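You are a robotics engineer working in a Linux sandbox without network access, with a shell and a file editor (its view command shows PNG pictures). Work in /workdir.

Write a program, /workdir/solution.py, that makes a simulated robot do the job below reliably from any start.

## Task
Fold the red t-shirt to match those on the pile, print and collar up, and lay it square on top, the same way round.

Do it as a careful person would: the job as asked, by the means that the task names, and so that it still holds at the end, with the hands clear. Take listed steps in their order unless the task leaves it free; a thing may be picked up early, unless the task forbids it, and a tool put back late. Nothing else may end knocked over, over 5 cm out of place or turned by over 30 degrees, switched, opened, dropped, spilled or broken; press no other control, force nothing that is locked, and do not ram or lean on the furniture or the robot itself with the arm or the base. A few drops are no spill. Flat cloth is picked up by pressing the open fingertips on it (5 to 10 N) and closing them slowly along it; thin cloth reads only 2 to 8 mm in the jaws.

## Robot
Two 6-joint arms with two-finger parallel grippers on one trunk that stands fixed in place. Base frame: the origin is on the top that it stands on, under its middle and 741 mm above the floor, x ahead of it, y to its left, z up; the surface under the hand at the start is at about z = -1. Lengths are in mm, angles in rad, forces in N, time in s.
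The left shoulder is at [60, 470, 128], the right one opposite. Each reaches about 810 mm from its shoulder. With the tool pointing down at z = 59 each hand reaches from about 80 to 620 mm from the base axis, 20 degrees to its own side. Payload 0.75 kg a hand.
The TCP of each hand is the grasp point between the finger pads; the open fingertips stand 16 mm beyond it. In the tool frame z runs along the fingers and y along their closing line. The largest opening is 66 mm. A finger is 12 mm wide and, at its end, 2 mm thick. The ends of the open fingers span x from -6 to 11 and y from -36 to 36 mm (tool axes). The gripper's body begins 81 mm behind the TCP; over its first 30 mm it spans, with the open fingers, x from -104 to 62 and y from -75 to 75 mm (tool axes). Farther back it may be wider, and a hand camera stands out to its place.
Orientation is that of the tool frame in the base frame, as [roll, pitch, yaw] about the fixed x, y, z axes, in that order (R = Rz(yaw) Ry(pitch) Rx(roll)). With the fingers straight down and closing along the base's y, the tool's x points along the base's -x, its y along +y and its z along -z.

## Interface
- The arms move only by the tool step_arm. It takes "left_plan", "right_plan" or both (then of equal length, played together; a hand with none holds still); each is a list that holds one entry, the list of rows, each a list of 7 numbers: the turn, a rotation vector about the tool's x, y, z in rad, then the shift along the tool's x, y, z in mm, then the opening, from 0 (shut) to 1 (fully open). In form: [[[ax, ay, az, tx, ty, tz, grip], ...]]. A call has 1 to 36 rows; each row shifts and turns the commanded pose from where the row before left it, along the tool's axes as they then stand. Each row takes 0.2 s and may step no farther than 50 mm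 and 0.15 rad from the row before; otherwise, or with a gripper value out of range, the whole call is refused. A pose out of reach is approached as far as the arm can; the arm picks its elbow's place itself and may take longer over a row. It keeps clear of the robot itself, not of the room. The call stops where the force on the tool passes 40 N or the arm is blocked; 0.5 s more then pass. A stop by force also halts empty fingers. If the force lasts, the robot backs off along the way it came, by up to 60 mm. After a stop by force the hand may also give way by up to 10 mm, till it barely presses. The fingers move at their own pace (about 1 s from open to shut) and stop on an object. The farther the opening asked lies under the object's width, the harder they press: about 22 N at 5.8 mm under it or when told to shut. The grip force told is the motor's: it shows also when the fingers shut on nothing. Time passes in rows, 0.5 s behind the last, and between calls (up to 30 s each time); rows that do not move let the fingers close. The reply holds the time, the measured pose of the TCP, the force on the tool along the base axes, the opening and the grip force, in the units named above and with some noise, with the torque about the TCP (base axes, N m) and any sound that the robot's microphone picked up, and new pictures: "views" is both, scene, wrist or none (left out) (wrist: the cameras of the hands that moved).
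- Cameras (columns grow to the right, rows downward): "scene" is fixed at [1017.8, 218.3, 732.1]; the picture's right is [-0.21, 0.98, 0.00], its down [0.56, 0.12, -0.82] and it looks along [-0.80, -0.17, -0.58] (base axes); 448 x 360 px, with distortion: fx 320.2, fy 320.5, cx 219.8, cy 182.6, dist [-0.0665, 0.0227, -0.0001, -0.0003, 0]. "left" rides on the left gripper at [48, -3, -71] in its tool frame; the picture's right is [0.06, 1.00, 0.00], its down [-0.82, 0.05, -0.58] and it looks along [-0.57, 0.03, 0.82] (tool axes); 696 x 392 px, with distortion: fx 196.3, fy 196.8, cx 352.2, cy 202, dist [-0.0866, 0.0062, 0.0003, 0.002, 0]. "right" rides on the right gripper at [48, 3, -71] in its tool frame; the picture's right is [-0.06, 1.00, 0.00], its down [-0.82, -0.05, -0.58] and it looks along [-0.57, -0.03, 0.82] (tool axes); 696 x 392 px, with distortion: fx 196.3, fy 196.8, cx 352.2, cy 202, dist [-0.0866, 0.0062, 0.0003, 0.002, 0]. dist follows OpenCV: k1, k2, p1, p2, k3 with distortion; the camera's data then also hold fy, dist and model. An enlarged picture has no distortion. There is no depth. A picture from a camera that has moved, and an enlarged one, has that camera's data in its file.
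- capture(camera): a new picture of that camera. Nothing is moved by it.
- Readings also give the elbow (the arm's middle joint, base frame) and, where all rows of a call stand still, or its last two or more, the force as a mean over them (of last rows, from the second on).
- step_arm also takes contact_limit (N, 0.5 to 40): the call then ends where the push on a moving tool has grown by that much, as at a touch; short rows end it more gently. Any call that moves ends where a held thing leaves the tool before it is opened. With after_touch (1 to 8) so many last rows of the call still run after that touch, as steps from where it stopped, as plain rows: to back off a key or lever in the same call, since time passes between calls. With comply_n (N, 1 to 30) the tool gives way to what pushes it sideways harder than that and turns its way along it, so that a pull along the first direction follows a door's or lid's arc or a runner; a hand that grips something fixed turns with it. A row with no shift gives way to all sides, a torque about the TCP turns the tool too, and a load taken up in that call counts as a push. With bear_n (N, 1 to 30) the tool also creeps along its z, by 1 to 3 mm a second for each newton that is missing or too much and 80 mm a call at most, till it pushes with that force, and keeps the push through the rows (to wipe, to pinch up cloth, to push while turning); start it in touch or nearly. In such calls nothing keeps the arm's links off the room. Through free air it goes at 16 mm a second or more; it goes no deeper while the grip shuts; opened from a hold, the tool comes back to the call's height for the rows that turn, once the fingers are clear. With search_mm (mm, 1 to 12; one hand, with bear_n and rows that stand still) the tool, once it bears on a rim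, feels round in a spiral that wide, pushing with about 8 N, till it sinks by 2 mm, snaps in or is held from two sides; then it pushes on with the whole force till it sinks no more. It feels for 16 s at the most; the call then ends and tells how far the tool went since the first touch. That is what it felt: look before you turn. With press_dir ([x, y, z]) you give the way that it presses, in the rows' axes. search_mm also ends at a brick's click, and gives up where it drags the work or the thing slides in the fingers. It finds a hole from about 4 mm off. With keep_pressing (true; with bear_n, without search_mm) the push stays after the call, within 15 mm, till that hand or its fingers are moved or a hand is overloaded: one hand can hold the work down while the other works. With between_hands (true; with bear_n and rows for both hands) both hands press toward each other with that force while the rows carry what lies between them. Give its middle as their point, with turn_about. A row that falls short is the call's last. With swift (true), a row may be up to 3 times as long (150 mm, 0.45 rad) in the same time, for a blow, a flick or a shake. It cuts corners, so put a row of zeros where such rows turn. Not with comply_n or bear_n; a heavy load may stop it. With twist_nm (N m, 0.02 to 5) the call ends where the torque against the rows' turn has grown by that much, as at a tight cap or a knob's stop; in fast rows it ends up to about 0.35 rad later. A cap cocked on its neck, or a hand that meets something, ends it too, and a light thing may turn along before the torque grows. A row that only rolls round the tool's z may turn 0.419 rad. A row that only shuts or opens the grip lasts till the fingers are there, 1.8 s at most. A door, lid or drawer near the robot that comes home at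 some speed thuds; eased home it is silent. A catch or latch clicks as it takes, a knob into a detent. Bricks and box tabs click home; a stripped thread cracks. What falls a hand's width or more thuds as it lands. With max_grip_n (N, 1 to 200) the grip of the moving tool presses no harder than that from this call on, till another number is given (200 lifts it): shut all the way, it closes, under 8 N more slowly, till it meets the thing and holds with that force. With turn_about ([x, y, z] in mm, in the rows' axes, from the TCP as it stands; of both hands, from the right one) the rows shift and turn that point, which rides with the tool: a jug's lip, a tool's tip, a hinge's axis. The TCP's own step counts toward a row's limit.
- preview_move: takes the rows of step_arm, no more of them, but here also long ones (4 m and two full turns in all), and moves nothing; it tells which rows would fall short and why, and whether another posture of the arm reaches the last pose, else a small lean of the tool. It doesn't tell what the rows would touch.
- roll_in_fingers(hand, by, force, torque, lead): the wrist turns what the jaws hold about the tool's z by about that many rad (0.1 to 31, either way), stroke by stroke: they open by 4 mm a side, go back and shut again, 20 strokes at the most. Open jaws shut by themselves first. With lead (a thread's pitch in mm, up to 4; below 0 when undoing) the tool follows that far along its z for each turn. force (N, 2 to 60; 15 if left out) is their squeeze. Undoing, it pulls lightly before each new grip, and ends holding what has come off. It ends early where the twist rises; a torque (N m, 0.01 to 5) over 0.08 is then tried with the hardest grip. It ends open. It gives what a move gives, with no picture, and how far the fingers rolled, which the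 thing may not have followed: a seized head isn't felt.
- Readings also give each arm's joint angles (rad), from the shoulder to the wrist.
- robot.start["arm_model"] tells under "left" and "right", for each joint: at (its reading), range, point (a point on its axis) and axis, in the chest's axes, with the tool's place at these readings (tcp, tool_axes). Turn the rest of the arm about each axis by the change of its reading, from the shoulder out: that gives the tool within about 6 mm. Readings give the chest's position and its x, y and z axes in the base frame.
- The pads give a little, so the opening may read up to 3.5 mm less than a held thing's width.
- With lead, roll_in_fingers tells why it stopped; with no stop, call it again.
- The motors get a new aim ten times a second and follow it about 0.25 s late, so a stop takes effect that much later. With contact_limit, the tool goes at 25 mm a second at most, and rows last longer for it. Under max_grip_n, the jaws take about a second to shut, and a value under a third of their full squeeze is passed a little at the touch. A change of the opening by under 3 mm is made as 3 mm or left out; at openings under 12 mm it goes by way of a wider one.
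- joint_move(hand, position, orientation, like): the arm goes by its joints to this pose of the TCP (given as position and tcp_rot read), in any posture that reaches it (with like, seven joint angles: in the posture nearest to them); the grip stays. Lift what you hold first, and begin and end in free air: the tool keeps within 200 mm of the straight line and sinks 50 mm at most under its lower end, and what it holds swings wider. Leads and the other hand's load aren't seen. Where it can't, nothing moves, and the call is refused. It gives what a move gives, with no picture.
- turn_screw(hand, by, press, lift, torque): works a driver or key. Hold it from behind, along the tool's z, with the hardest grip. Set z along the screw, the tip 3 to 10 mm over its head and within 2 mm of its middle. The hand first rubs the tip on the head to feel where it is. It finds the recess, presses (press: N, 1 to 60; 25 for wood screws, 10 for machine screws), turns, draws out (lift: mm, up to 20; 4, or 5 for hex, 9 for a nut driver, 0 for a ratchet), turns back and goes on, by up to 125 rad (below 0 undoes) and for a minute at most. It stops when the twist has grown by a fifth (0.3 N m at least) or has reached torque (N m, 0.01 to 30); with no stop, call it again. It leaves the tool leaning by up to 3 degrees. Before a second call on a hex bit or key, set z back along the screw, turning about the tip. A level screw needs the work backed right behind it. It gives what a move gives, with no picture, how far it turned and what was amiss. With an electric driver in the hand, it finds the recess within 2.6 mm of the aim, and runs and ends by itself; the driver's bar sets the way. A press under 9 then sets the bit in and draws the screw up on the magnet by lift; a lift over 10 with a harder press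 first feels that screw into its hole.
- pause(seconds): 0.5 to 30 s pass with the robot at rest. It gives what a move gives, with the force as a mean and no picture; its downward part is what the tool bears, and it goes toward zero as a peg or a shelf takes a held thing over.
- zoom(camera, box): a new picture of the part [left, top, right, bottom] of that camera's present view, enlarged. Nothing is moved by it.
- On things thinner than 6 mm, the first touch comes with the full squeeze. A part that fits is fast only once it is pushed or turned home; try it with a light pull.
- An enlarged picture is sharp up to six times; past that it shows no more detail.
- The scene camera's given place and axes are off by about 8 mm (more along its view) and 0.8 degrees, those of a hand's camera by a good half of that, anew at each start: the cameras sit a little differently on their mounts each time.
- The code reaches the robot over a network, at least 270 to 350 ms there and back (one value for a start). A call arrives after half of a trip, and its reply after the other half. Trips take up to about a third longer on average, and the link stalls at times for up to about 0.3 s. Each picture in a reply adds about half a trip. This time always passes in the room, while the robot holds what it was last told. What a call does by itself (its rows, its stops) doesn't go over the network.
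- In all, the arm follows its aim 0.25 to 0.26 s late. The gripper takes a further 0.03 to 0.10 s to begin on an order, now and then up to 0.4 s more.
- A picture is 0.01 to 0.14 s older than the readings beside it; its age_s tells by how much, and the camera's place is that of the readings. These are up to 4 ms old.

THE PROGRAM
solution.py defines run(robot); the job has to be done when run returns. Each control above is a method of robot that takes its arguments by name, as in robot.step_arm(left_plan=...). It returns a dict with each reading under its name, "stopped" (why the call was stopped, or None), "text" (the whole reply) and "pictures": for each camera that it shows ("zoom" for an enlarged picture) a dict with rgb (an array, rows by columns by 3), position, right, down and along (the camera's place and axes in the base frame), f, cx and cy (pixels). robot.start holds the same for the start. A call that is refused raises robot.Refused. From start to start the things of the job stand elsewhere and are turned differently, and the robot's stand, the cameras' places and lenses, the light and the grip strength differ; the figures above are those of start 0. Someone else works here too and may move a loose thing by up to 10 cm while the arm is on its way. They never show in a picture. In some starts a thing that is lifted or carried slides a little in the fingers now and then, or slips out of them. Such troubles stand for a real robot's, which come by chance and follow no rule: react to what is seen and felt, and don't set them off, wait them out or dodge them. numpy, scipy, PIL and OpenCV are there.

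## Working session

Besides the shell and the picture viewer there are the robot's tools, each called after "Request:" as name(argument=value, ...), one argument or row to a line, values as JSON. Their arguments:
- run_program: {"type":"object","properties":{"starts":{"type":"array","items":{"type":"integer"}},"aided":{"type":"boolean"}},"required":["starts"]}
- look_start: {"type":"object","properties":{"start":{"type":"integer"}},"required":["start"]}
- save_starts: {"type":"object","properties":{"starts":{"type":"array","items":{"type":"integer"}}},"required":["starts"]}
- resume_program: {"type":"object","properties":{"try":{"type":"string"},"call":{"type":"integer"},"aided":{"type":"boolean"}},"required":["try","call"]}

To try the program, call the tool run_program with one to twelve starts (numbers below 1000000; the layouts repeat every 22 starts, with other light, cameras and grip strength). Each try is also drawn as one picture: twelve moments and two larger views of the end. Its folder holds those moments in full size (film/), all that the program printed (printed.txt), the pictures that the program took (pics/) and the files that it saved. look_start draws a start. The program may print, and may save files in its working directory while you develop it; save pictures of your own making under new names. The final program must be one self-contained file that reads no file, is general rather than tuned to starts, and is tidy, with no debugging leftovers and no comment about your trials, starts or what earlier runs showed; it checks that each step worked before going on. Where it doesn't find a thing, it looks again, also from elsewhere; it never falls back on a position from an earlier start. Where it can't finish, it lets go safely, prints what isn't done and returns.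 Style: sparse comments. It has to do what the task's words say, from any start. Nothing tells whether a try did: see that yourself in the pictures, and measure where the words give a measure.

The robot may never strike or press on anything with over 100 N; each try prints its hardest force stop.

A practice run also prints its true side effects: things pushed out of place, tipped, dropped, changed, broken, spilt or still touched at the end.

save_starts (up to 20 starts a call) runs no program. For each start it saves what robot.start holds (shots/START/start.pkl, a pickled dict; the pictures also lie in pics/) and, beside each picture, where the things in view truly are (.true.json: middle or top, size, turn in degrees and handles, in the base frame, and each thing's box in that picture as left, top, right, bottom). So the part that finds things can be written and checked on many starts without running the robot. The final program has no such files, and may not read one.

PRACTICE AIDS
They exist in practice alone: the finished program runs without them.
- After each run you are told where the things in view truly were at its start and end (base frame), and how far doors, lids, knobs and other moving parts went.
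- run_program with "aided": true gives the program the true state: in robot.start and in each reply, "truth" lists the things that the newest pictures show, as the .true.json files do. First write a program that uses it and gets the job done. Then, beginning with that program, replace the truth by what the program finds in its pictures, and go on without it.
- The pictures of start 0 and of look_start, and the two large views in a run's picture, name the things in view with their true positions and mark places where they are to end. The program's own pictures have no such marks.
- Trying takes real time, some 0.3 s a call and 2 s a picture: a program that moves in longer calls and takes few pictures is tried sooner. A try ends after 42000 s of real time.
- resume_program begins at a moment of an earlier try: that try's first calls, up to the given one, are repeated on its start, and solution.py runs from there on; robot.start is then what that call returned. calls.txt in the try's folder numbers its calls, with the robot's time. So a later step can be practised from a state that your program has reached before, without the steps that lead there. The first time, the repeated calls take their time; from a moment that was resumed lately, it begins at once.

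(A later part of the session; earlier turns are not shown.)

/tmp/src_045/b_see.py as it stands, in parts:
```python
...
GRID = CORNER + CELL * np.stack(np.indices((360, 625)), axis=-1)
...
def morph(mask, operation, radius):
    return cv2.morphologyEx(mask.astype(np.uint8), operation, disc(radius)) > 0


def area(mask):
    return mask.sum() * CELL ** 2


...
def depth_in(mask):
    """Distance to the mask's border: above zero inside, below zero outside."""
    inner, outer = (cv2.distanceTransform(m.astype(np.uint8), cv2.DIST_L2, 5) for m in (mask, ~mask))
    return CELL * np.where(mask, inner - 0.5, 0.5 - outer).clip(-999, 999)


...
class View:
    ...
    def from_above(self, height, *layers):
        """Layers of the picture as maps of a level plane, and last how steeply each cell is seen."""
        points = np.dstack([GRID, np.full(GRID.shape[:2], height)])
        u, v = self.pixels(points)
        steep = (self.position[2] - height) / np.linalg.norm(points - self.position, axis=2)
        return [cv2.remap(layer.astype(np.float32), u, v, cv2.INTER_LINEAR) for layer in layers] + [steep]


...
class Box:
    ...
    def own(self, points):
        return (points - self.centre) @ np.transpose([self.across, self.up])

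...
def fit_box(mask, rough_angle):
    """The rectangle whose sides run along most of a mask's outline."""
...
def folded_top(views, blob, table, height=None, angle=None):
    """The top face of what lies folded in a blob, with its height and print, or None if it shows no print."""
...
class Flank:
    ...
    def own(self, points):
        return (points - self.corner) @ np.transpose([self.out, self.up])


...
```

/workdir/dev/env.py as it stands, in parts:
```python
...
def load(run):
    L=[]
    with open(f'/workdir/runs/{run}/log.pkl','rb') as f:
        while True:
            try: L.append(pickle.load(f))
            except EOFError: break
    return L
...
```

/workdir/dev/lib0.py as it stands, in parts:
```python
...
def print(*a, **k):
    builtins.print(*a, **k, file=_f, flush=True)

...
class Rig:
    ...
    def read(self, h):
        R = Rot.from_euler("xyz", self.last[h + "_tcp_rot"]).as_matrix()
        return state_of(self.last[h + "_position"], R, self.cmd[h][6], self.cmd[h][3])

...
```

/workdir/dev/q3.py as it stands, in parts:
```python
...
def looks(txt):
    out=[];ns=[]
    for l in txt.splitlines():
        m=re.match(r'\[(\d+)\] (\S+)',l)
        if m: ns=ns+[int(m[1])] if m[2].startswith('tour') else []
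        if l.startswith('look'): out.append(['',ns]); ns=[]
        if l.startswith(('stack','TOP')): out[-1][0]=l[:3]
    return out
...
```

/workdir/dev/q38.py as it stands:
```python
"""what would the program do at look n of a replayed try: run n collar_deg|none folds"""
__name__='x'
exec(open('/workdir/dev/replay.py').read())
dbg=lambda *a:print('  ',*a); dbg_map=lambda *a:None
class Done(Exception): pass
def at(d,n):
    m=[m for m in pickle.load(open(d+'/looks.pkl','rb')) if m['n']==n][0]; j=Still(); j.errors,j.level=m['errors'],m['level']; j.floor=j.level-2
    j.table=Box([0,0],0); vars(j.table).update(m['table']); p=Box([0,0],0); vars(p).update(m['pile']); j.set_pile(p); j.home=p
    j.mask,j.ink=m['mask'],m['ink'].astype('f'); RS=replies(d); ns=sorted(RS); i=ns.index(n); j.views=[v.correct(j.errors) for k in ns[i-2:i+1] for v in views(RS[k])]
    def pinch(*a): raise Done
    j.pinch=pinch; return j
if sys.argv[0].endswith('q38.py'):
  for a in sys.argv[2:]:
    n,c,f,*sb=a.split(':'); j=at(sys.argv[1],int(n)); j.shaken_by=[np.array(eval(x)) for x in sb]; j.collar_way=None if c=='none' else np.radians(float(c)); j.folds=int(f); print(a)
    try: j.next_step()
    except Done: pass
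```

View /workdir/pics/b.png

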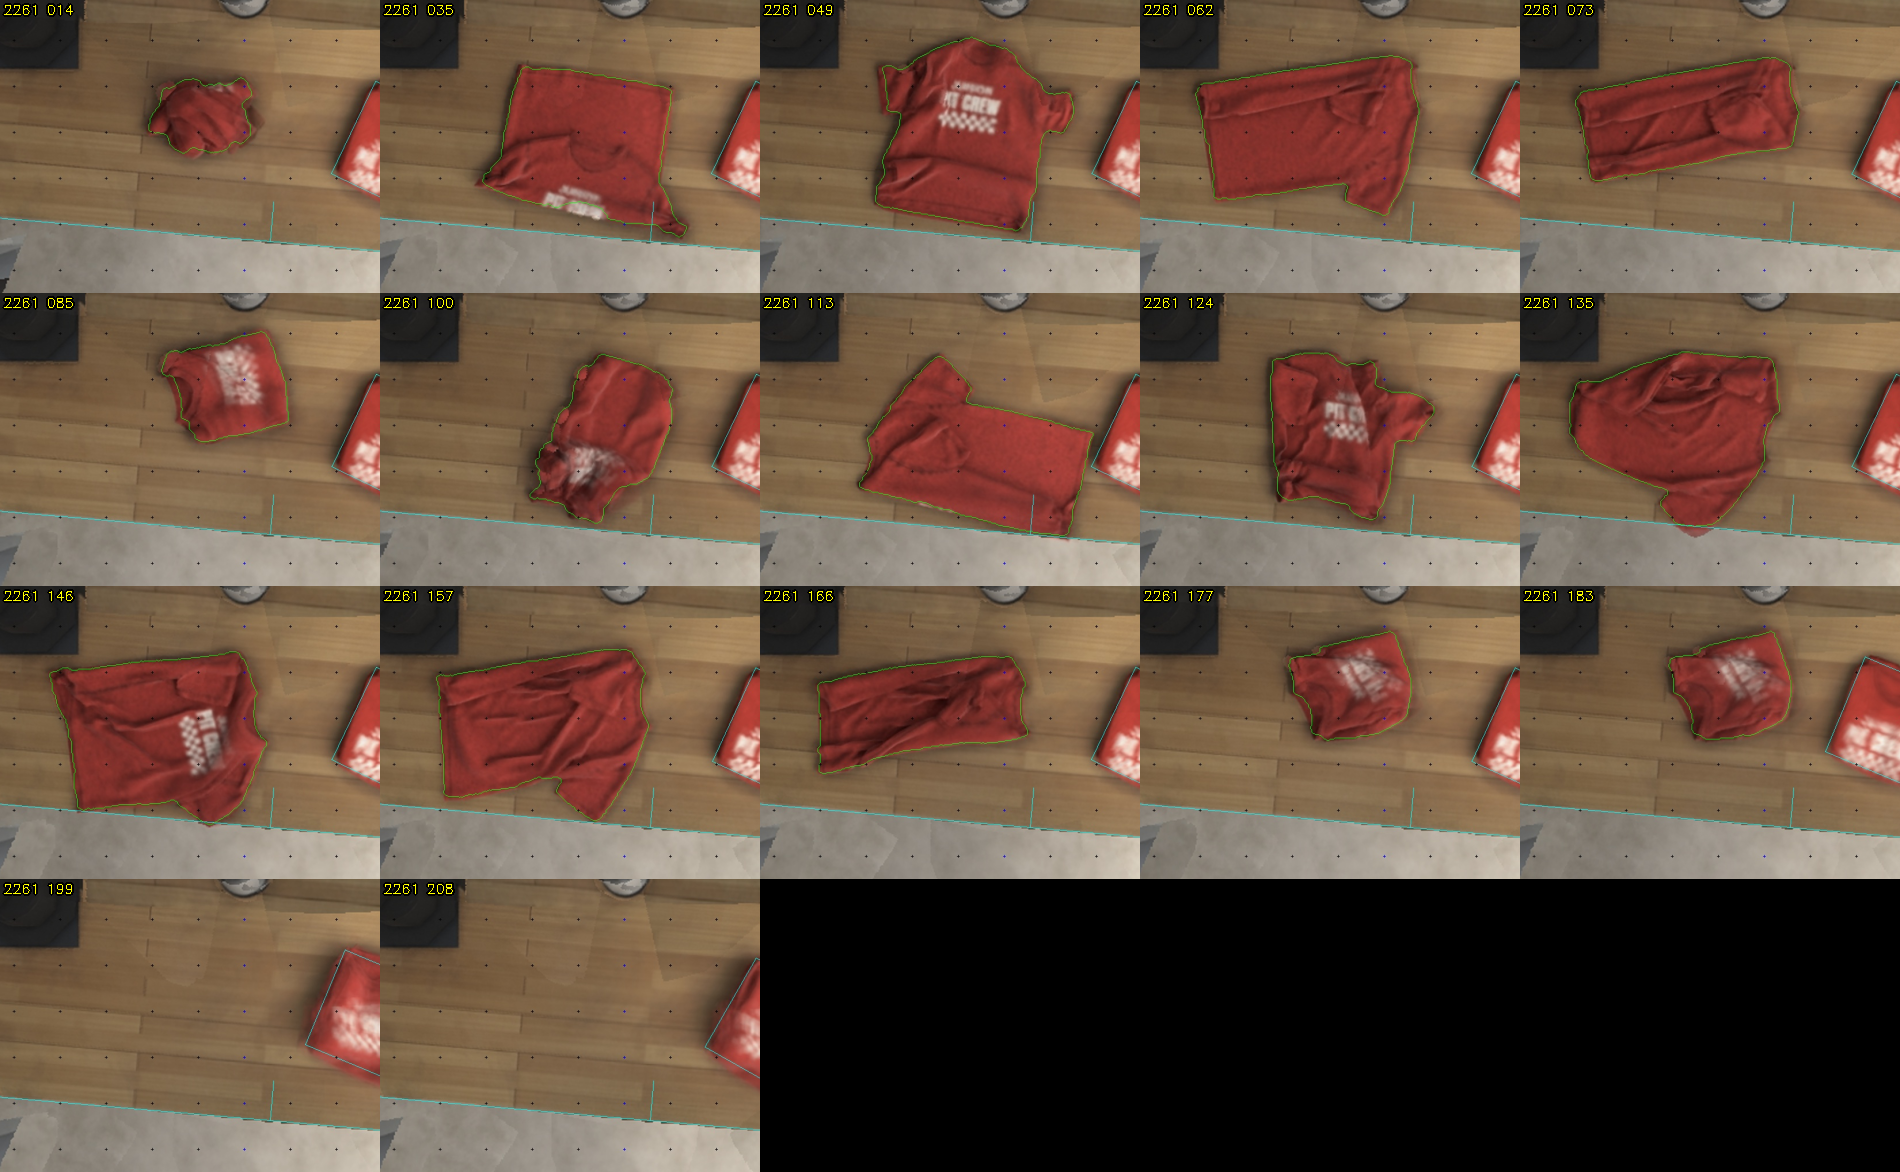

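View /workdir/pics/c.png

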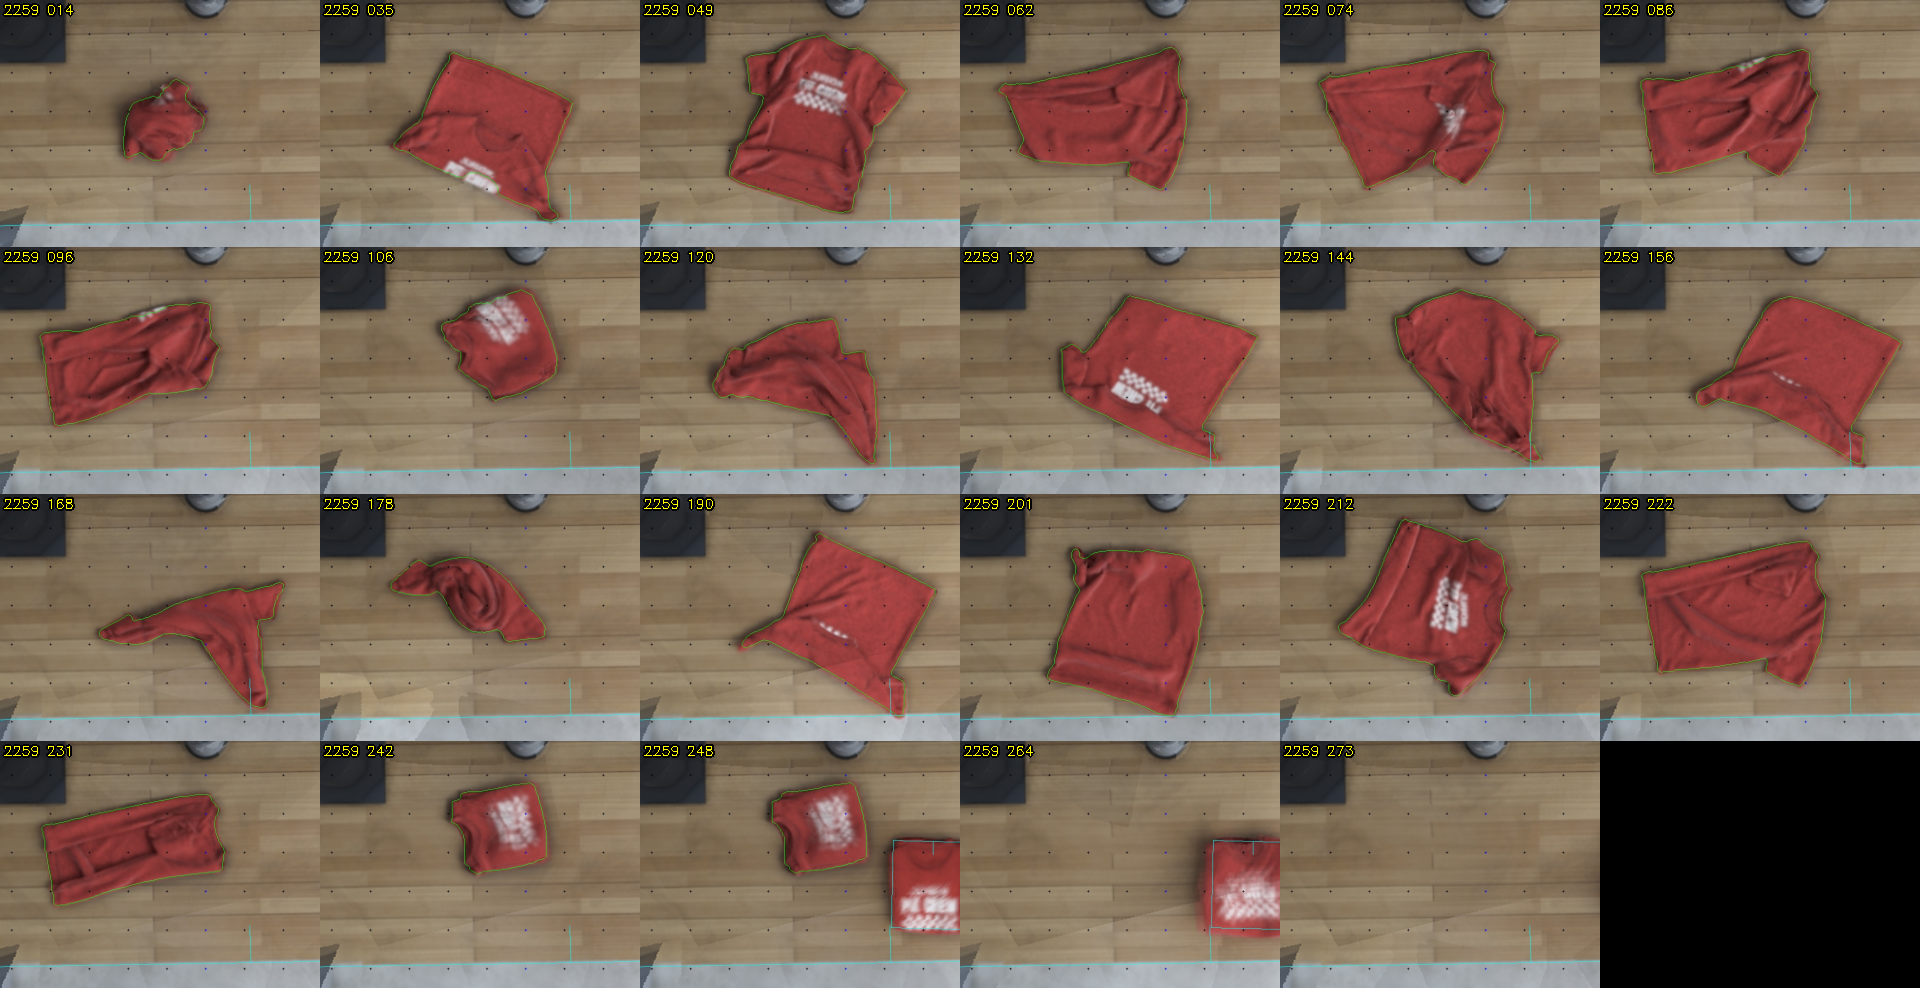

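View /workdir/pics/a.png

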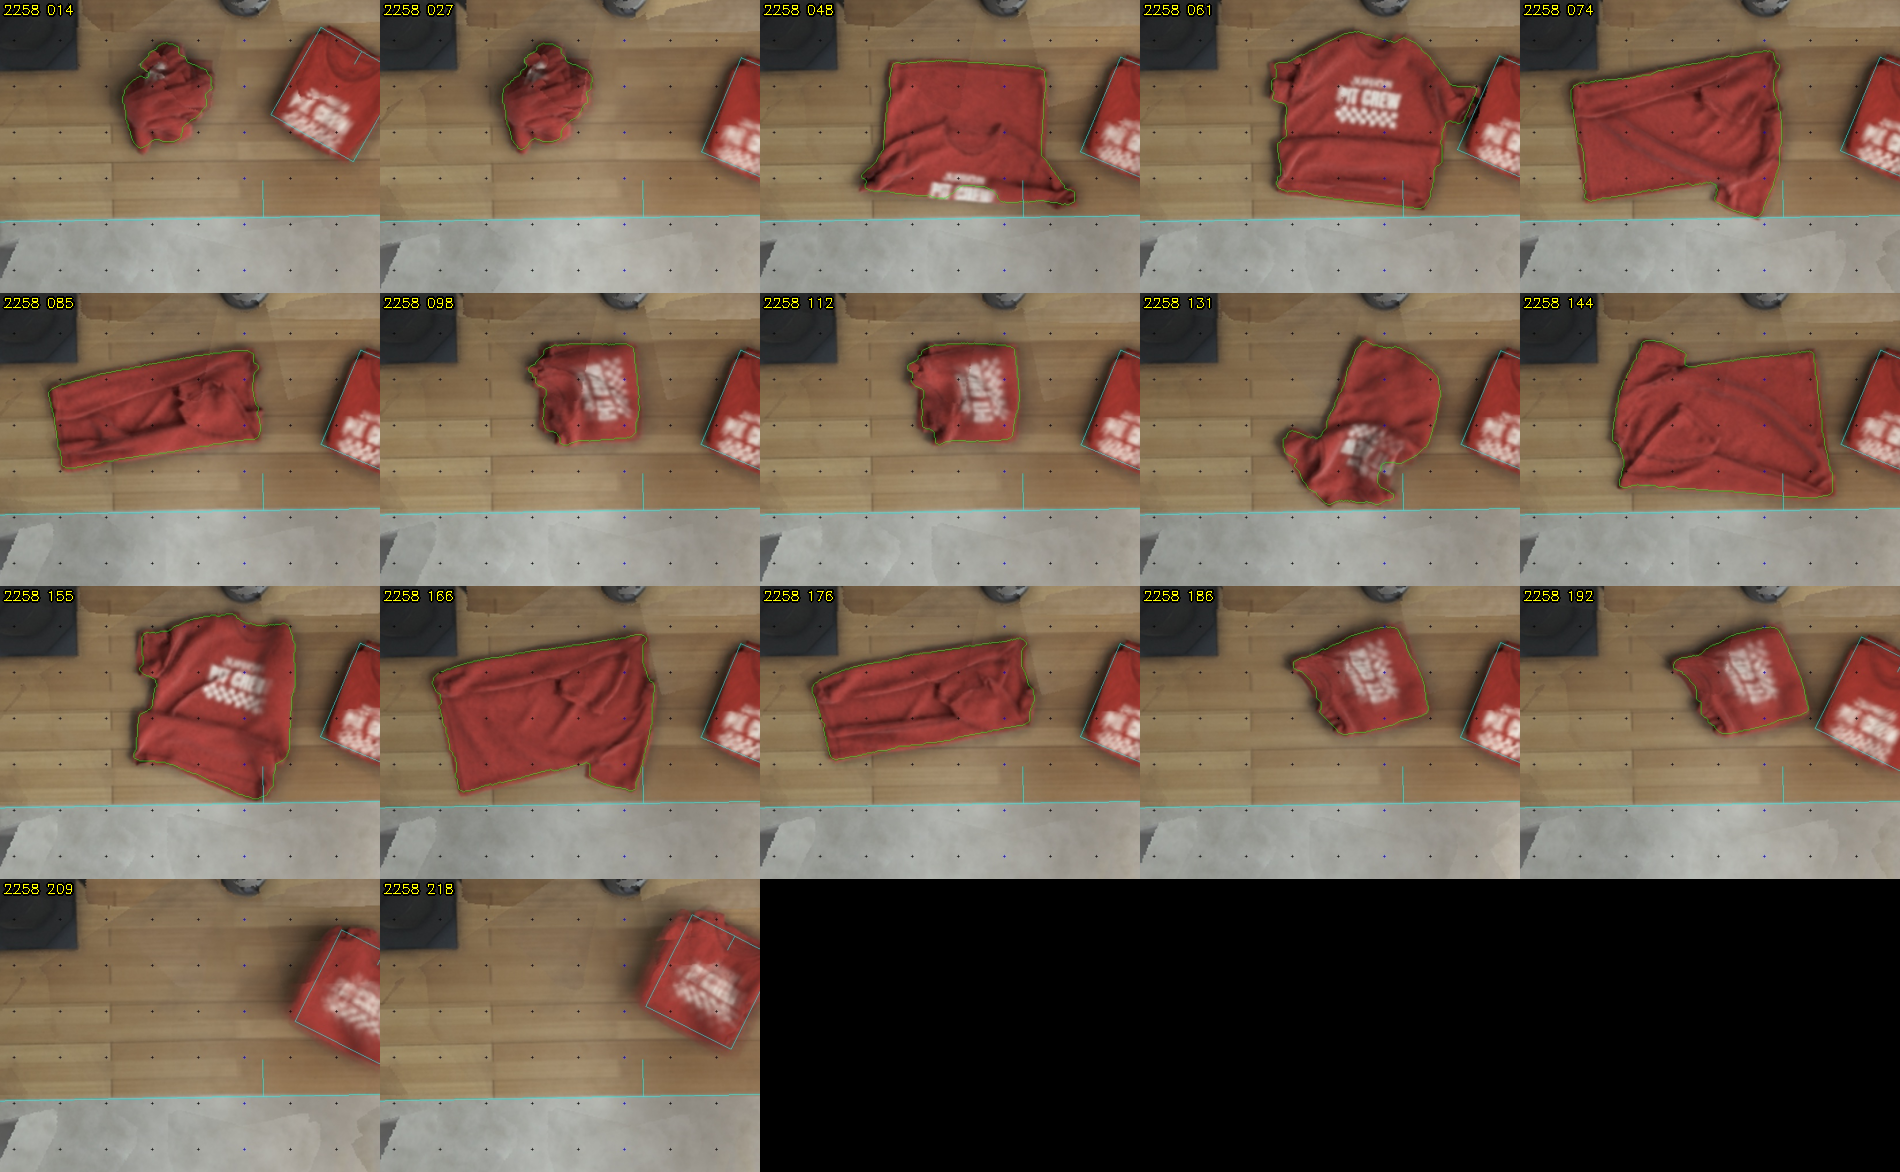

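```bash
cd /workdir && (python3 dev/q38.py runs/045_start2261 62:98:1 73:98:2 85:-80:3 124:180:0 157:98:1 166:98:2 177:-80:3 | cut -c1-220 | grep -v "plan \|fold_\|stack " > /tmp/o1 &  python3 dev/q38.py runs/045_start2258 98:-85:3 186:-80:3 | cut -c1-220 > /tmp/o2; python3 dev/q38.py runs/045_start2259 49:165:0 62:98:1 86:98:1 96:98:2 132:none:0:480,120 156:none:0:480,120 | cut -c1-260 > /tmp/o3; wait); cat /tmp/o1 /tmp/o2 /tmp/o3
```

```text
62:98:1
   box 1 [ 290. -159.] 98.0 263 461 ink 0.0 far {'corner': [452.66, -364.04], 'angle': 1.74, 'width': 259.31, 'length': 467.89, 'whole': 1.0}
   tidy 1 [-0.03  0.08  0.04  0.  ]
73:98:2
   box 2 [ 268. -165.] 101.0 201 465 ink 0.0 far {'corner': [409.48, -374.99], 'angle': 1.75, 'width': 199.79, 'length': 470.35, 'whole': 0.0}
   tidy 2 [ 0.19  0.12 -0.09  0.21  0.  ]
85:-80:3
   box 3 [219. -31.] -76.0 207 227 ink 9393.75 far {'corner': [89.69, 51.2], 'angle': -1.29, 'width': 207.29, 'length': 234.94, 'whole': 0.0}
   tidy 3 [ 0.08 -0.6   0.03  0.71  1.05]
   pairs [(334, [330.0, -105.0], [182.0, -180.0]), (274, [290.0, 95.0], [182.0, -180.0]), (203, [95.0, 38.0], [182.0, -180.0])]
   shake_out [172.5 -15. ] -15.0 3 157
124:180:0
   box 0 [ 315. -107.] 156.0 313 290 ink 6793.75 far {'corner': [521.82, -30.6], 'angle': 2.72, 'whole': 0.0}
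   turn_over -60 [ 225. -405.] 98.0 46 55 396 436
157:98:1
   box 1 [ 309. -179.] 98.0 271 444 ink 0.0 far {'corner': [470.89, -387.67], 'angle': 1.66, 'width': 264.93, 'length': 452.36, 'whole': 1.0}
   tidy 1 [ 0.16 -0.36 -0.6   0.  ]
166:98:2
   box 2 [ 277. -182.] 98.0 187 442 ink 0.0 far {'corner': [410.83, -398.72], 'angle': 1.61, 'width': 198.8, 'length': 450.75, 'whole': 0.0}
   tidy 2 [-0.48 -0.47  0.16  0.64  0.  ]
177:-80:3
   box 3 [234. -63.] -73.0 204 237 ink 7575.0 far {'corner': [104.7, 25.59], 'angle': -1.33, 'width': 203.06, 'length': 249.28, 'whole': 0.0}
   tidy 3 [-0.12 -0.19 -0.79  0.38  0.95]
   shove {'left': array([378.08155194, 426.67086161,   3.55426093,   1.14127665,  -0.14575195,  -0.31820806,   1.        ])} 95 0 [302. 261.] 155.0
98:-85:3
   box 3 [228. -75.] -87.0 211 207 ink 11018.75 far {'corner': [121.09, 27.42], 'angle': -1.56, 'width': 208.24, 'length': 220.78, 'whole': 0.0}
   tidy 3 [ 0.13 -1.44 -0.18  0.82  0.09]
   pairs [(372, [342.0, -132.0], [175.0, -208.0]), (320, [288.0, -178.0], [175.0, -208.0]), (310, [175.0, -208.0], [288.0, -178.0])]
   shake_out [135.  -52.5] -5.0 8 165
   plan 2.37 0 [] {'left': [329.29, -127.85, -7.84, -3.74, 0.41, -0.28, 0.72], 'right': [177.63, -193.75, -7.84, 1.38, 0.08, 0.39, 0.72]}
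186:-80:3
   box 3 [223. -39.] -68.0 209 223 ink 11025.0 far {'corner': [83.74, 24.69], 'angle': -1.18, 'width': 212.85, 'length': 229.93, 'whole': 0.0}
   tidy 3 [ 0.04 -0.83 -0.29  0.73  0.62]
   shove {'left': array([306.6889114 , 408.24778646,   0.16438032,   1.17066957,  -0.13633728,  -0.32235407,   1.        ])} 45 5 [271. 259.] 151.0
49:165:0
   box 0 [324. -84.] 162.0 328 418 ink 8650.0 far {'corner': [571.21, 9.19], 'angle': 2.85, 'width': 330.38, 'length': 430.04, 'whole': 1.0}
   turn_over -55 [ 240. -420.] 102.0 56 55 440 432
   plan 1.14 0 [] {'right': [548.55, -35.04, -8.66, 1.28, 0.09, 0.5, 0.62], 'left': [180.96, 86.89, -8.66, 0.96, 0.05, -0.03, 0.65]}
62:98:1
   box 1 [ 316. -166.] 102.0 256 434 ink 0.0 far {'corner': [450.65, -360.86], 'angle': 1.78, 'whole': 0.0}
   tidy 1 [inf  0.]
   pairs [(90, [138.0, 22.0], [500.0, -10.0]), (86, [500.0, -10.0], [138.0, 22.0]), (-152, [138.0, 22.0], [465.0, -95.0])]
   shake_out [202.5  -7.5] -25.0 0 338
   plan 1.76 0 [] {'left': [149.7, 15.64, -8.66, -0.51, 0.35, -0.2, 0.72], 'right': [486.63, -14.14, -8.66, 3.44, 0.29, 0.09, 0.72]}
86:98:1
   box 1 [ 305. -194.] 101.0 235 441 ink 131.25 far {'corner': [462.74, -389.97], 'angle': 1.74, 'width': 242.72, 'length': 449.56, 'whole': 1.0}
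   tidy 1 [-0.68 -0.44 -0.71  0.22]
   fold_side {'right': array([-29.05846735,  27.90464583]), 'left': array([ 22.443144  , 322.46561212])} {'right': np.float64(-27.916887934266015), 'left': np.float64(-40.71820147997096)}
   plan 1.08 0 [] {'right': [449.49, -363.97, -8.66, -1.4, -0.06, -0.01, 0.62], 'left': [452.78, -70.41, -8.66, 1.74, 0.03, -0.5, 0.7]}
96:98:2
   box 2 [ 306. -194.] 104.0 220 447 ink 225.0 far {'corner': [474.45, -390.64], 'angle': 1.74, 'width': 241.58, 'length': 454.11, 'whole': 0.0}
   tidy 2 [ 0.52 -0.34 -0.1   0.47  0.38]
   fold_in_half [ 306. -194.] 220 447 227.83930497091288 {'left': array([-93.17835582, 199.65088169]), 'right': array([ 95.46716758, 151.86478695])} 345 101.65913327867833
   plan 0.12 0 [] {'left': [161.88, -0.02, -8.66, 0.24, 0.01, -0.06, 0.73], 'right': [356.49, -0.75, -8.66, 0.24, 0.01, -0.06, 0.73]}
132:none:0:480,120
   pairs [(187, [242.0, 235.0], [560.0, 130.0]), (176, [242.0, 235.0], [138.0, -92.0]), (160, [560.0, 130.0], [262.0, -245.0])]
   shake_out [202.5  60. ] -25.0 1 319
   no plan (0, [('left', [247.0, 222.0], 172), ('right', [550.0, 120.0], 0)])
   shake_out [202.5  60. ] -25.0 1 325
   plan 0.36 0 [] {'left': [247.22, 221.82, -8.66, -1.23, 0.13, -0.38, 0.72], 'right': [150.88, -88.38, -8.66, 0.3, 0.38, 0.12, 0.72]}
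156:none:0:480,120
   pairs [(128, [258.0, 245.0], [422.0, -270.0]), (62, [572.0, 138.0], [422.0, -270.0]), (49, [258.0, 245.0], [572.0, 138.0])]
   shake_out [202.5  60. ] -25.0 1 420
   plan 0.36 0 [] {'left': [261.44, 231.56, -8.66, -1.29, 0.11, -0.38, 0.72], 'right': [410.03, -263.63, -8.66, 2.67, -0.36, 0.18, 0.72]}Traceback (most recent call last):
  File "/workdir/src/a_arm.py", line 276, in run
    self.reply = self.robot.step_arm(**plans, **options | ({"views": "none"} if rows else {}))
                 ^^^^^^^^^^^^^^^^^^^
AttributeError: type object 'R' has no attribute 'step_arm'

During handling of the above exception, another exception occurred:

Traceback (most recent call last):
  File "/workdir/dev/q38.py", line 15, in <module>
    try: j.next_step()
         ~~~~~~~~~~~^^
  File "/workdir/src/d_job.py", line 609, in next_step
    done = self.fold_on()
  File "/workdir/src/d_job.py", line 588, in fold_on
    self.shove_until(self.awkwardness, 30)
    ~~~~~~~~~~~~~~~~^^^^^^^^^^^^^^^^^^^^^^
  File "/workdir/src/d_job.py", line 482, in shove_until
    if cost(self.pile) < enough or not self.shove(cost, **options):
                                       ~~~~~~~~~~^^^^^^^^^^^^^^^^^
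  File "/workdir/src/d_job.py", line 464, in shove
    self.arms.travel({h: self.aside(h) for h in HANDS} | stops[0], views="both")
    ~~~~~~~~~~~~~~~~^^^^^^^^^^^^^^^^^^^^^^^^^^^^^^^^^^^^^^^^^^^^^^^^^^^^^^^^^^^^
  File "/workdir/src/a_arm.py", line 302, in travel
    self.move(*next((r for r in routes if self.is_free(r)), routes[-1]), **options)
    ~~~~~~~~~^^^^^^^^^^^^^^^^^^^^^^^^^^^^^^^^^^^^^^^^^^^^^^^^^^^^^^^^^^^^^^^^^^^^^^
  File "/workdir/src/a_arm.py", line 293, in move
    why = self.run(stops, **options)
  File "/workdir/src/a_arm.py", line 277, in run
    except self.robot.Refused as refusal:
           ^^^^^^^^^^^^^^^^^^
AttributeError: type object 'R' has no attribute 'Refused'
Traceback (most recent call last):
  File "/workdir/src/a_arm.py", line 276, in run
    self.reply = self.robot.step_arm(**plans, **options | ({"views": "none"} if rows else {}))
                 ^^^^^^^^^^^^^^^^^^^
AttributeError: type object 'R' has no attribute 'step_arm'

During handling of the above exception, another exception occurred:

Traceback (most recent call last):
  File "/workdir/dev/q38.py", line 15, in <module>
    try: j.next_step()
         ~~~~~~~~~~~^^
  File "/workdir/src/d_job.py", line 609, in next_step
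    done = self.fold_on()
  File "/workdir/src/d_job.py", line 588, in fold_on
    self.shove_until(self.awkwardness, 30)
    ~~~~~~~~~~~~~~~~^^^^^^^^^^^^^^^^^^^^^^
  File "/workdir/src/d_job.py", line 482, in shove_until
    if cost(self.pile) < enough or not self.shove(cost, **options):
                                       ~~~~~~~~~~^^^^^^^^^^^^^^^^^
  File "/workdir/src/d_job.py", line 464, in shove
    self.arms.travel({h: self.aside(h) for h in HANDS} | stops[0], views="both")
    ~~~~~~~~~~~~~~~~^^^^^^^^^^^^^^^^^^^^^^^^^^^^^^^^^^^^^^^^^^^^^^^^^^^^^^^^^^^^
  File "/workdir/src/a_arm.py", line 302, in travel
    self.move(*next((r for r in routes if self.is_free(r)), routes[-1]), **options)
    ~~~~~~~~~^^^^^^^^^^^^^^^^^^^^^^^^^^^^^^^^^^^^^^^^^^^^^^^^^^^^^^^^^^^^^^^^^^^^^^
  File "/workdir/src/a_arm.py", line 293, in move
    why = self.run(stops, **options)
  File "/workdir/src/a_arm.py", line 277, in run
    except self.robot.Refused as refusal:
           ^^^^^^^^^^^^^^^^^^
AttributeError: type object 'R' has no attribute 'Refused'
```

```bash
cd /workdir && sed -n '/^class View/,/^def grain/p;/^def cloth_map/,/^def is_missing/p;/^def print_height/,/^def folded_top/p' src/b_see.py; cat dev/mk.py; sed -n '/^def load/,/^def /p' dev/env.py dev/lib0.py | head -20
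```

```text
class View:
    """One picture, sorted into kinds of pixels, with the camera's place."""

    def __init__(self, camera, reply):
        self.data = data = reply["pictures"][camera]
        self.camera = camera
        self.given = np.array(data["position"], float), np.stack([data[k] for k in ("right", "down", "along")], axis=1)
        self.position, self.axes = self.given

        # How the camera's pose depends on the 30 errors: joints and camera mount of each hand, scene camera.
        self.effect = np.zeros((6, 30))
        if camera in HANDS:
            first = 12 * HANDS.index(camera)
            self.effect[:, first:first + 6] = joint_effect(camera, joint_readings(camera, reply), self.position)
            self.effect[:, first + 6:first + 12] = np.kron(np.eye(2), read_pose(camera, reply)[1])
        else:
            self.effect[:, 24:] = np.eye(6)

        rgb = np.asarray(data["rgb"], np.float32)
        red, green, blue = cv2.split(np.log(cv2.GaussianBlur(rgb, (0, 0), 0.8) + 8))
        redness = red - green - 0.6 * (green - blue)
        self.grey = np.log(rgb.mean(axis=2) + 5)
        self.yellow = green - blue
        self.cloth = self.ink = dyed = morph((redness > 0.33) & (red > np.log(42)), cv2.MORPH_OPEN, CELL)
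        if dyed.any():
            pale = ~dyed & (green > np.median(green[dyed]) + 0.35) & (green - blue < np.median((green - blue)[dyed]) + 0.04)
            between, patches = morph(dyed, cv2.MORPH_CLOSE, 14 * CELL), ndimage.label(pale)[0]
            enclosed = np.bincount(patches.ravel(), between.ravel()) > 0.3 * np.bincount(patches.ravel())
            self.ink = pale & (between | enclosed[patches])
            self.cloth = ndimage.binary_fill_holes(morph(dyed | self.ink, cv2.MORPH_CLOSE, CELL))
        warm = cv2.GaussianBlur(red - blue, (0, 0), 1.3) > 0.25
        self.wood = morph(warm & (abs(redness - 0.03) < 0.15) & (red > np.log(55)), cv2.MORPH_CLOSE, CELL) & ~self.cloth
        dark = morph((red < np.log(85)) & (red - blue < 0.22), cv2.MORPH_OPEN, CELL)
        dark |= morph((red < np.log(62)) & ~dyed, cv2.MORPH_OPEN, 3 * CELL)
        hidden = ndimage.binary_fill_holes(morph(dark, cv2.MORPH_DILATE, 3 * CELL)).astype(np.uint8)
        for side in (1, -1) if camera in HANDS else ():
            point, axes = read_pose(camera, reply)
            finger = point + (FINGER + [0, reply[camera + "_gripper_width"] / 2, 0]) * [1, side, 1] @ axes.T
            cv2.fillConvexPoly(hidden, cv2.convexHull(np.transpose(self.pixels(finger)).astype(np.int32)), 1)
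        self.clear = hidden == 0
        if camera not in HANDS:
            self.clear &= morph(warm | self.cloth, cv2.MORPH_ERODE, CELL)

    def correct(self, errors):
        change = self.effect @ errors
        self.position = self.given[0] + change[:3]
        self.axes = Rotation.from_rotvec(change[3:]).as_matrix() @ self.given[1]
        return self

    def pixels(self, points):
        local = (points - self.position) @ self.axes
        x, y = (local[..., i] / np.maximum(local[..., 2], 1e-3) for i in (0, 1))
        k1, k2, p1, p2, k3 = self.data["dist"]
        r2 = np.minimum(x * x + y * y, 9)
        scale = 1 + r2 * (k1 + r2 * (k2 + r2 * k3))
        u = self.data["cx"] + self.data["f"] * (x * scale + 2 * p1 * x * y + p2 * (r2 + 2 * x * x))
        v = self.data["cy"] + self.data["fy"] * (y * scale + 2 * p2 * x * y + p1 * (r2 + 2 * y * y))
        return [np.where(r2 < 9, w, -99).astype(np.float32) for w in (u, v)]

    def from_above(self, height, *layers):
        """Layers of the picture as maps of a level plane, and last how steeply each cell is seen."""
        points = np.dstack([GRID, np.full(GRID.shape[:2], height)])
        u, v = self.pixels(points)
        steep = (self.position[2] - height) / np.linalg.norm(points - self.position, axis=2)
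        return [cv2.remap(layer.astype(np.float32), u, v, cv2.INTER_LINEAR) for layer in layers] + [steep]


# ---------------------------------------------------------------- calibration on the table's grain

def grain(view, height):
def cloth_map(views, height):
    """Cells of a level plane that no view shows to be free of cloth, and how much print each shows."""
    red, bare, white, seen = (np.zeros(GRID.shape[:2], np.float32) for _ in range(4))
    for v in views:
        inside, ink, clear, steep = v.from_above(height, v.cloth, v.ink, v.clear)
        weight = (clear > 0.99) * np.clip((steep - 0.35) / 0.3, 0, 1)
        red += weight * (inside > 0.5)
        bare += weight * (inside <= 0.5)
        white += weight * ink
        seen += weight
    cloth = morph((red > 0.2) & (bare < 0.7) & (bare < 0.5 * red), cv2.MORPH_OPEN, CELL)
    cloth = ndimage.binary_fill_holes(morph(cloth, cv2.MORPH_CLOSE, 2 * CELL))
    return cloth, white / (seen + 1e-6)


def is_missing(view, mask, height):
def print_height(views, region, table):
    """The height at which the views agree best on the print inside a region."""
    def agreement(height):
        points = np.c_[GRID[region], np.full(region.sum(), height)][None, :30000]
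        ink, seen = np.array([cv2.remap(np.dstack([v.ink, v.clear]).astype(np.float32), *v.pixels(points), cv2.INTER_LINEAR)[0]
                              for v in views if v.ink.any()]).transpose(2, 0, 1)
        return np.triu(ink @ ink.T, 1).sum() / (np.triu(ink @ seen.T + seen @ ink.T, 1).sum() + 1)
    return max(table + np.arange(4, 100, 2), key=agreement) if any(v.ink.any() for v in views) else table


def print_frame(ink, region, rough_angle):
    """The middle of the print, turned so that the rows of its letters run across."""
    points, weights = GRID[region & (ink > 0.2)], ink[region & (ink > 0.2)]

    def sharpness(angle):
        up = points @ heading(angle)
        rows = np.bincount((up - up.min() + 12).astype(int), weights, 400)
        return (ndimage.gaussian_filter1d(rows, 3, order=1) ** 2).sum()

    frame = Box(np.average(points, axis=0, weights=weights), max(rough_angle + np.radians(np.arange(-25, 26)), key=sharpness))
    low, high = np.percentile(frame.own(points)[:, 0], [3, 97])
    return Box(frame.place([(low + high) / 2, 0]), frame.angle)


def folded_top(views, blob, table, height=None, angle=None):
"""python3 dev/mk.py run starts : cache masks of all looks"""
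exec(open('/workdir/dev/t3.py').read().split("if __name__")[0])
import re
dbg=lambda *a:None; dbg_map=lambda *a:None
for d in sys.argv[1:]:
    r=d.split('/')[-1]; j=job(r); txt=open(f'runs/{r}/verbose.txt').read(); cur='start'; laid=None; out=[]
    for l in txt.splitlines():
        w=l.split()[0] if l.split() else ''
        if w in 'shake_out draw_in spread_out turn_over fold_side fold_in_half stack'.split(): cur=w
        if w in('turn_over','spread_out'):
            m=re.search(r'\[ *([-\d.]+) +([-\d.]+) *\] ([-\d.]+)',l); laid=np.radians(float(m[3]))+np.pi*(w=='spread_out')
        m=re.match(r'look (\d+)',l)
        if m and cur and cur!='stack':
            n=int(m[1])
            try: j.interpret(j.get((n-2,n-1,n)))
            except Setback: continue
            T=[t for l in j.L if l[0]==n and l[3] for t in l[3].get('truth',[]) if t['name']=='red t-shirt']
            out.append(dict(n=n,stage=cur,laid=laid,mask=j.mask,ink=j.ink.astype(np.float16),pile=vars(j.pile),table=vars(j.table),level=j.level,truth=T[0] if T else None)); cur=None
    pickle.dump(out,open(f'runs/{r}/masks.pkl','wb'))
def load(run):
    L=[]
    with open(f'/workdir/runs/{run}/log.pkl','rb') as f:
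        while True:
            try: L.append(pickle.load(f))
            except EOFError: break
    return L
def rgb(o):
```

```bash
cd /workdir && cat > dev/q46.py <<'E'
"""features of first folds, strips and packets in replayed tries"""
exec(open('/workdir/dev/q38.py').read())
import re
def rough(views,mask,h):
    inner=depth_in(mask)>14; out=[]
    for v in views:
        grey,ok,steep=v.from_above(h,v.grey,v.clear&v.cloth&~morph(v.ink,cv2.MORPH_DILATE,6))
        ok=morph(ok>.99,cv2.MORPH_ERODE,8)&inner&(steep>.6)
        if ok.sum()>.5*inner.sum():
            g=cv2.GaussianBlur(grey,(0,0),1.2)[ok]; out.append(np.mean(abs(g-np.median(g))))
    return np.median(out) if out else -1
for d in sys.argv[1:]:
    ms=pickle.load(open(d+'/looks.pkl','rb')); T=re.findall(r'^TOP (.*)',open(d+'/verbose.txt').read(),re.M); s=d[-4:]+' '
    side=np.sign(ms[0]['pile']['centre'][1]); last=None
    for m in ms[1:]:
        a=area(m['mask']); ink=area((m['ink']>.4)&m['mask'])
        if 105000<a<140000 and ink<600:
            b=fit_box(m['mask'],side*1.72)
            if 215<b.width<310 and b.length>410:
                j=at(d,m['n']); s+=f"F{m['n']}:{b.length:.0f},{1000*rough(j.views,j.mask,j.level+8):.0f} "
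        elif 38000<a<58000 and ink>5000 and (last is None or m['n']>last+20):
            last=m['n']; j=at(d,m['n']); b=fit_box(j.mask,-side*1.4); t=folded_top(j.views,j.mask,j.level,angle=b.angle)
            s+=f"P{m['n']}: {b.width:.0f}x{b.length:.0f} old {b.own(GRID[(j.ink>.4)&j.mask].mean(0))[0]:.0f} new {b.own(t.print)[0]:.0f} h {t.height-j.level:.0f} "
    if T:
        v=np.array(re.findall(r'-?\d+\.?\d*',T[0]),float); s+=f'| top {v[6]-v[0]:.0f} h {v[5]:.0f}'
    print(s,flush=True)
E
(python3 dev/q46.py runs/032_* runs/033_* > /tmp/o1 2>&1 & python3 dev/q46.py runs/040_* runs/045_* > /tmp/o2 2>&1; wait); cat /tmp/o1 /tmp/o2 | cut -c1-200
```

```text
2200 F61:451,106 F151:428,94 F173:456,75 P194: 254x236 old 51 new 42 h 34 F262:442,138 P282: 216x241 old 22 new 14 h 34 | top 26 h 68
2201 F73:455,88 P97: 204x230 old 11 new 10 h 30 | top 8 h 64
2202 F61:444,93 F96:450,108 P118: 221x261 old 25 new 22 h 22 P145: 241x182 old -42 new -16 h 70 | top 18 h 64
2203 F62:453,75 P86: 210x244 old 17 new 13 h 26 | top 12 h 60
2204 F72:421,118 P96: 221x224 old -1 new -9 h 38 | top -3 h 72
2205 F74:455,82 P97: 206x241 old 8 new 5 h 22 | top 5 h 60
2206 F72:457,80 P95: 217x234 old 14 new 10 h 26 | top 7 h 64
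2207 F72:453,69 P95: 205x249 old 17 new 13 h 26 | top 5 h 60
2208 F61:459,72 P85: 215x240 old 15 new 12 h 26 | top 7 h 60
2209 F73:457,59 F97:457,71 P119: 221x243 old -15 new -17 h 18 | top -15 h 58
2210 F61:444,96 P85: 221x244 old 24 new 20 h 28 | top 18 h 64
2211 F63:458,88 P86: 229x249 old 16 new 13 h 24 P113: 229x199 old -35 new -31 h 62 | top 5 h 62
2212 F74:462,62 P98: 206x239 old 8 new 5 h 26 | top 4 h 68
2213 F86:466,62 P106: 198x247 old 2 new 1 h 30 | top 3 h 62
2214 F75:450,80 P99: 199x221 old 13 new 8 h 26 | top -3 h 62
2215 F62:452,80 P86: 227x251 old 12 new 10 h 26 P109: 250x202 old -29 new -21 h 62 | top -3 h 66
2216 F62:457,68 P86: 200x249 old -2 new -3 h 26 | top -8 h 66
2217 F62:450,78 P86: 211x239 old 5 new 2 h 26 | top 2 h 62
2218 F62:463,71 P85: 203x238 old 20 new 15 h 26 | top 8 h 64
2219 F74:420,122 P97: 225x219 old 14 new 9 h 30 F130:438,74 
2220 F62:449,88 P86: 208x247 old 12 new 9 h 24 | top 5 h 60
2221 F64:451,73 P87: 205x248 old 4 new 4 h 26 F267:454,69 P287: 205x248 old -2 new 1 h 28 | top -1 h 62
2244 F63:461,63 P87: 210x254 old 6 new 4 h 20 | top 0 h 60
2245 F72:462,75 P94: 197x242 old 0 new -0 h 30 | top -7 h 64
2246 F62:454,87 P86: 218x251 old 6 new 7 h 24 P110: 260x227 old -21 new -1 h 66 | top -4 h 66
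2247 F62:457,77 P86: 206x239 old 15 new 10 h 28 | top 10 h 64
2248 F80:452,74 P103: 207x245 old 28 new 24 h 26 | top 22 h 62
2249 F73:423,107 F97:456,83 P117: 197x241 old 22 new 18 h 24 | top 6 h 62
2250 F72:449,90 P96: 221x226 old 2 new -2 h 28 | top -5 h 64
2251 F73:455,61 P97: 201x244 old 6 new 4 h 26 | top -3 h 66
2252 F62:461,61 P86: 218x261 old -1 new 3 h 24 | top -1 h 62
2253 F75:460,54 P99: 204x247 old -3 new -4 h 36 | top -9 h 60
2254 F62:452,79 P86: 208x243 old 10 new 5 h 26 | top 1 h 64
2255 F62:443,111 P86: 217x240 old 20 new 18 h 26 | top 21 h 64
2256 F85:459,70 P108: 212x233 old 20 new 17 h 20 | top 14 h 62
2257 F84:458,65 P106: 210x242 old -2 new -7 h 24 | top -10 h 60
2258 F74:441,100 P98: 211x207 old 3 new 3 h 36 F144:442,82 F166:451,102 P186: 209x223 old 19 new 20 h 26 | top 16 h 60
2259 F62:433,100 F86:442,147 P106: 244x242 old 73 new 69 h 30 F222:449,82 P242: 209x218 old 10 new 6 h 34 | top 5 h 68
2260 F62:455,57 P86: 201x243 old 3 new 1 h 26 | top 1 h 66
2261 F62:462,70 P85: 207x227 old 31 new 22 h 28 F113:458,75 F157:444,130 P177: 204x237 old 29 new 21 h 32 | top 13 h 72
2262 F62:453,77 P86: 211x237 old 18 new 16 h 26 | top 15 h 60
2263 F72:455,62 P96: 211x240 old 11 new 9 h 22 | top 7 h 58
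2264 F63:445,94 P87: 200x230 old 11 new 6 h 32 | top 4 h 66
2265 F62:460,63 P86: 214x258 old 17 new 14 h 22 | top 13 h 60
2275 F76:458,77 P99: 217x239 old -0 new -5 h 32 | top -6 h 68
```

```bash
cd /workdir && cat runs/045_start2265/verbose.txt; python3 - <<'E'
import cv2,numpy as np,glob
d='/workdir/runs/045_start2265/'
ims=[]
fs=sorted(glob.glob(d+'pics/*scene.png'))[-9:]+sorted(glob.glob(d+'film/*.png'))[-1:]
for f in fs:
    im=cv2.imread(f); m=im[...,2].astype(int)-im[...,1]>60; m[:,:200]=0; r,q=[int(np.median(a)) for a in np.nonzero(m)]
    c=cv2.resize(im[r-55:r+45,q-50:q+50],(360,360),interpolation=cv2.INTER_CUBIC); cv2.putText(c,f[-13:],(5,20),0,.6,(0,255,255),2); ims.append(c)
fs=sorted(glob.glob(d+'pics/*left.png')); fs=[fs[-10],fs[-3],fs[-1]]
row=np.hstack([cv2.resize(cv2.imread(f),(600,338)) for f in fs]); print(fs)
cv2.imwrite('/workdir/pics/a.png',np.vstack([np.hstack(ims[:5]),np.hstack(ims[5:]),row]))
E
```

```text
look 14 area 27981.25 pile [310. 353.] -152 208 227
look 35 area 107887.5 pile [310. 353.] -153 208 227
look 49 area 148256.25 pile [308. 354.] -153 208 225
look 62 area 129787.5 pile [309. 354.] -153 208 226
look 73 area 94475.0 pile [309. 354.] -153 207 226
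look 86 area 54131.25 pile [310. 353.] -153 208 227
look 92 area 53575.0 pile [332. 257.] -190 206 223
look 110 area 0.0 pile [332. 257.] -190 206 223
TOP [-14. -13.] 225 229 -2 60 [-1. 25.] [26.  2. 17. -4.]
look 123 area 0.0 pile [332. 257.] -190 206 223
TOP [ -6. -11.] 227 229 0 60 [13. 25.] [18.  7. 17. -3.]
look 132 area 0.0 pile [323. 362.] -168 206 223
['/workdir/runs/045_start2265/pics/124_left.png', '/workdir/runs/045_start2265/pics/133_left.png', '/workdir/runs/045_start2265/pics/135_left.png']
```

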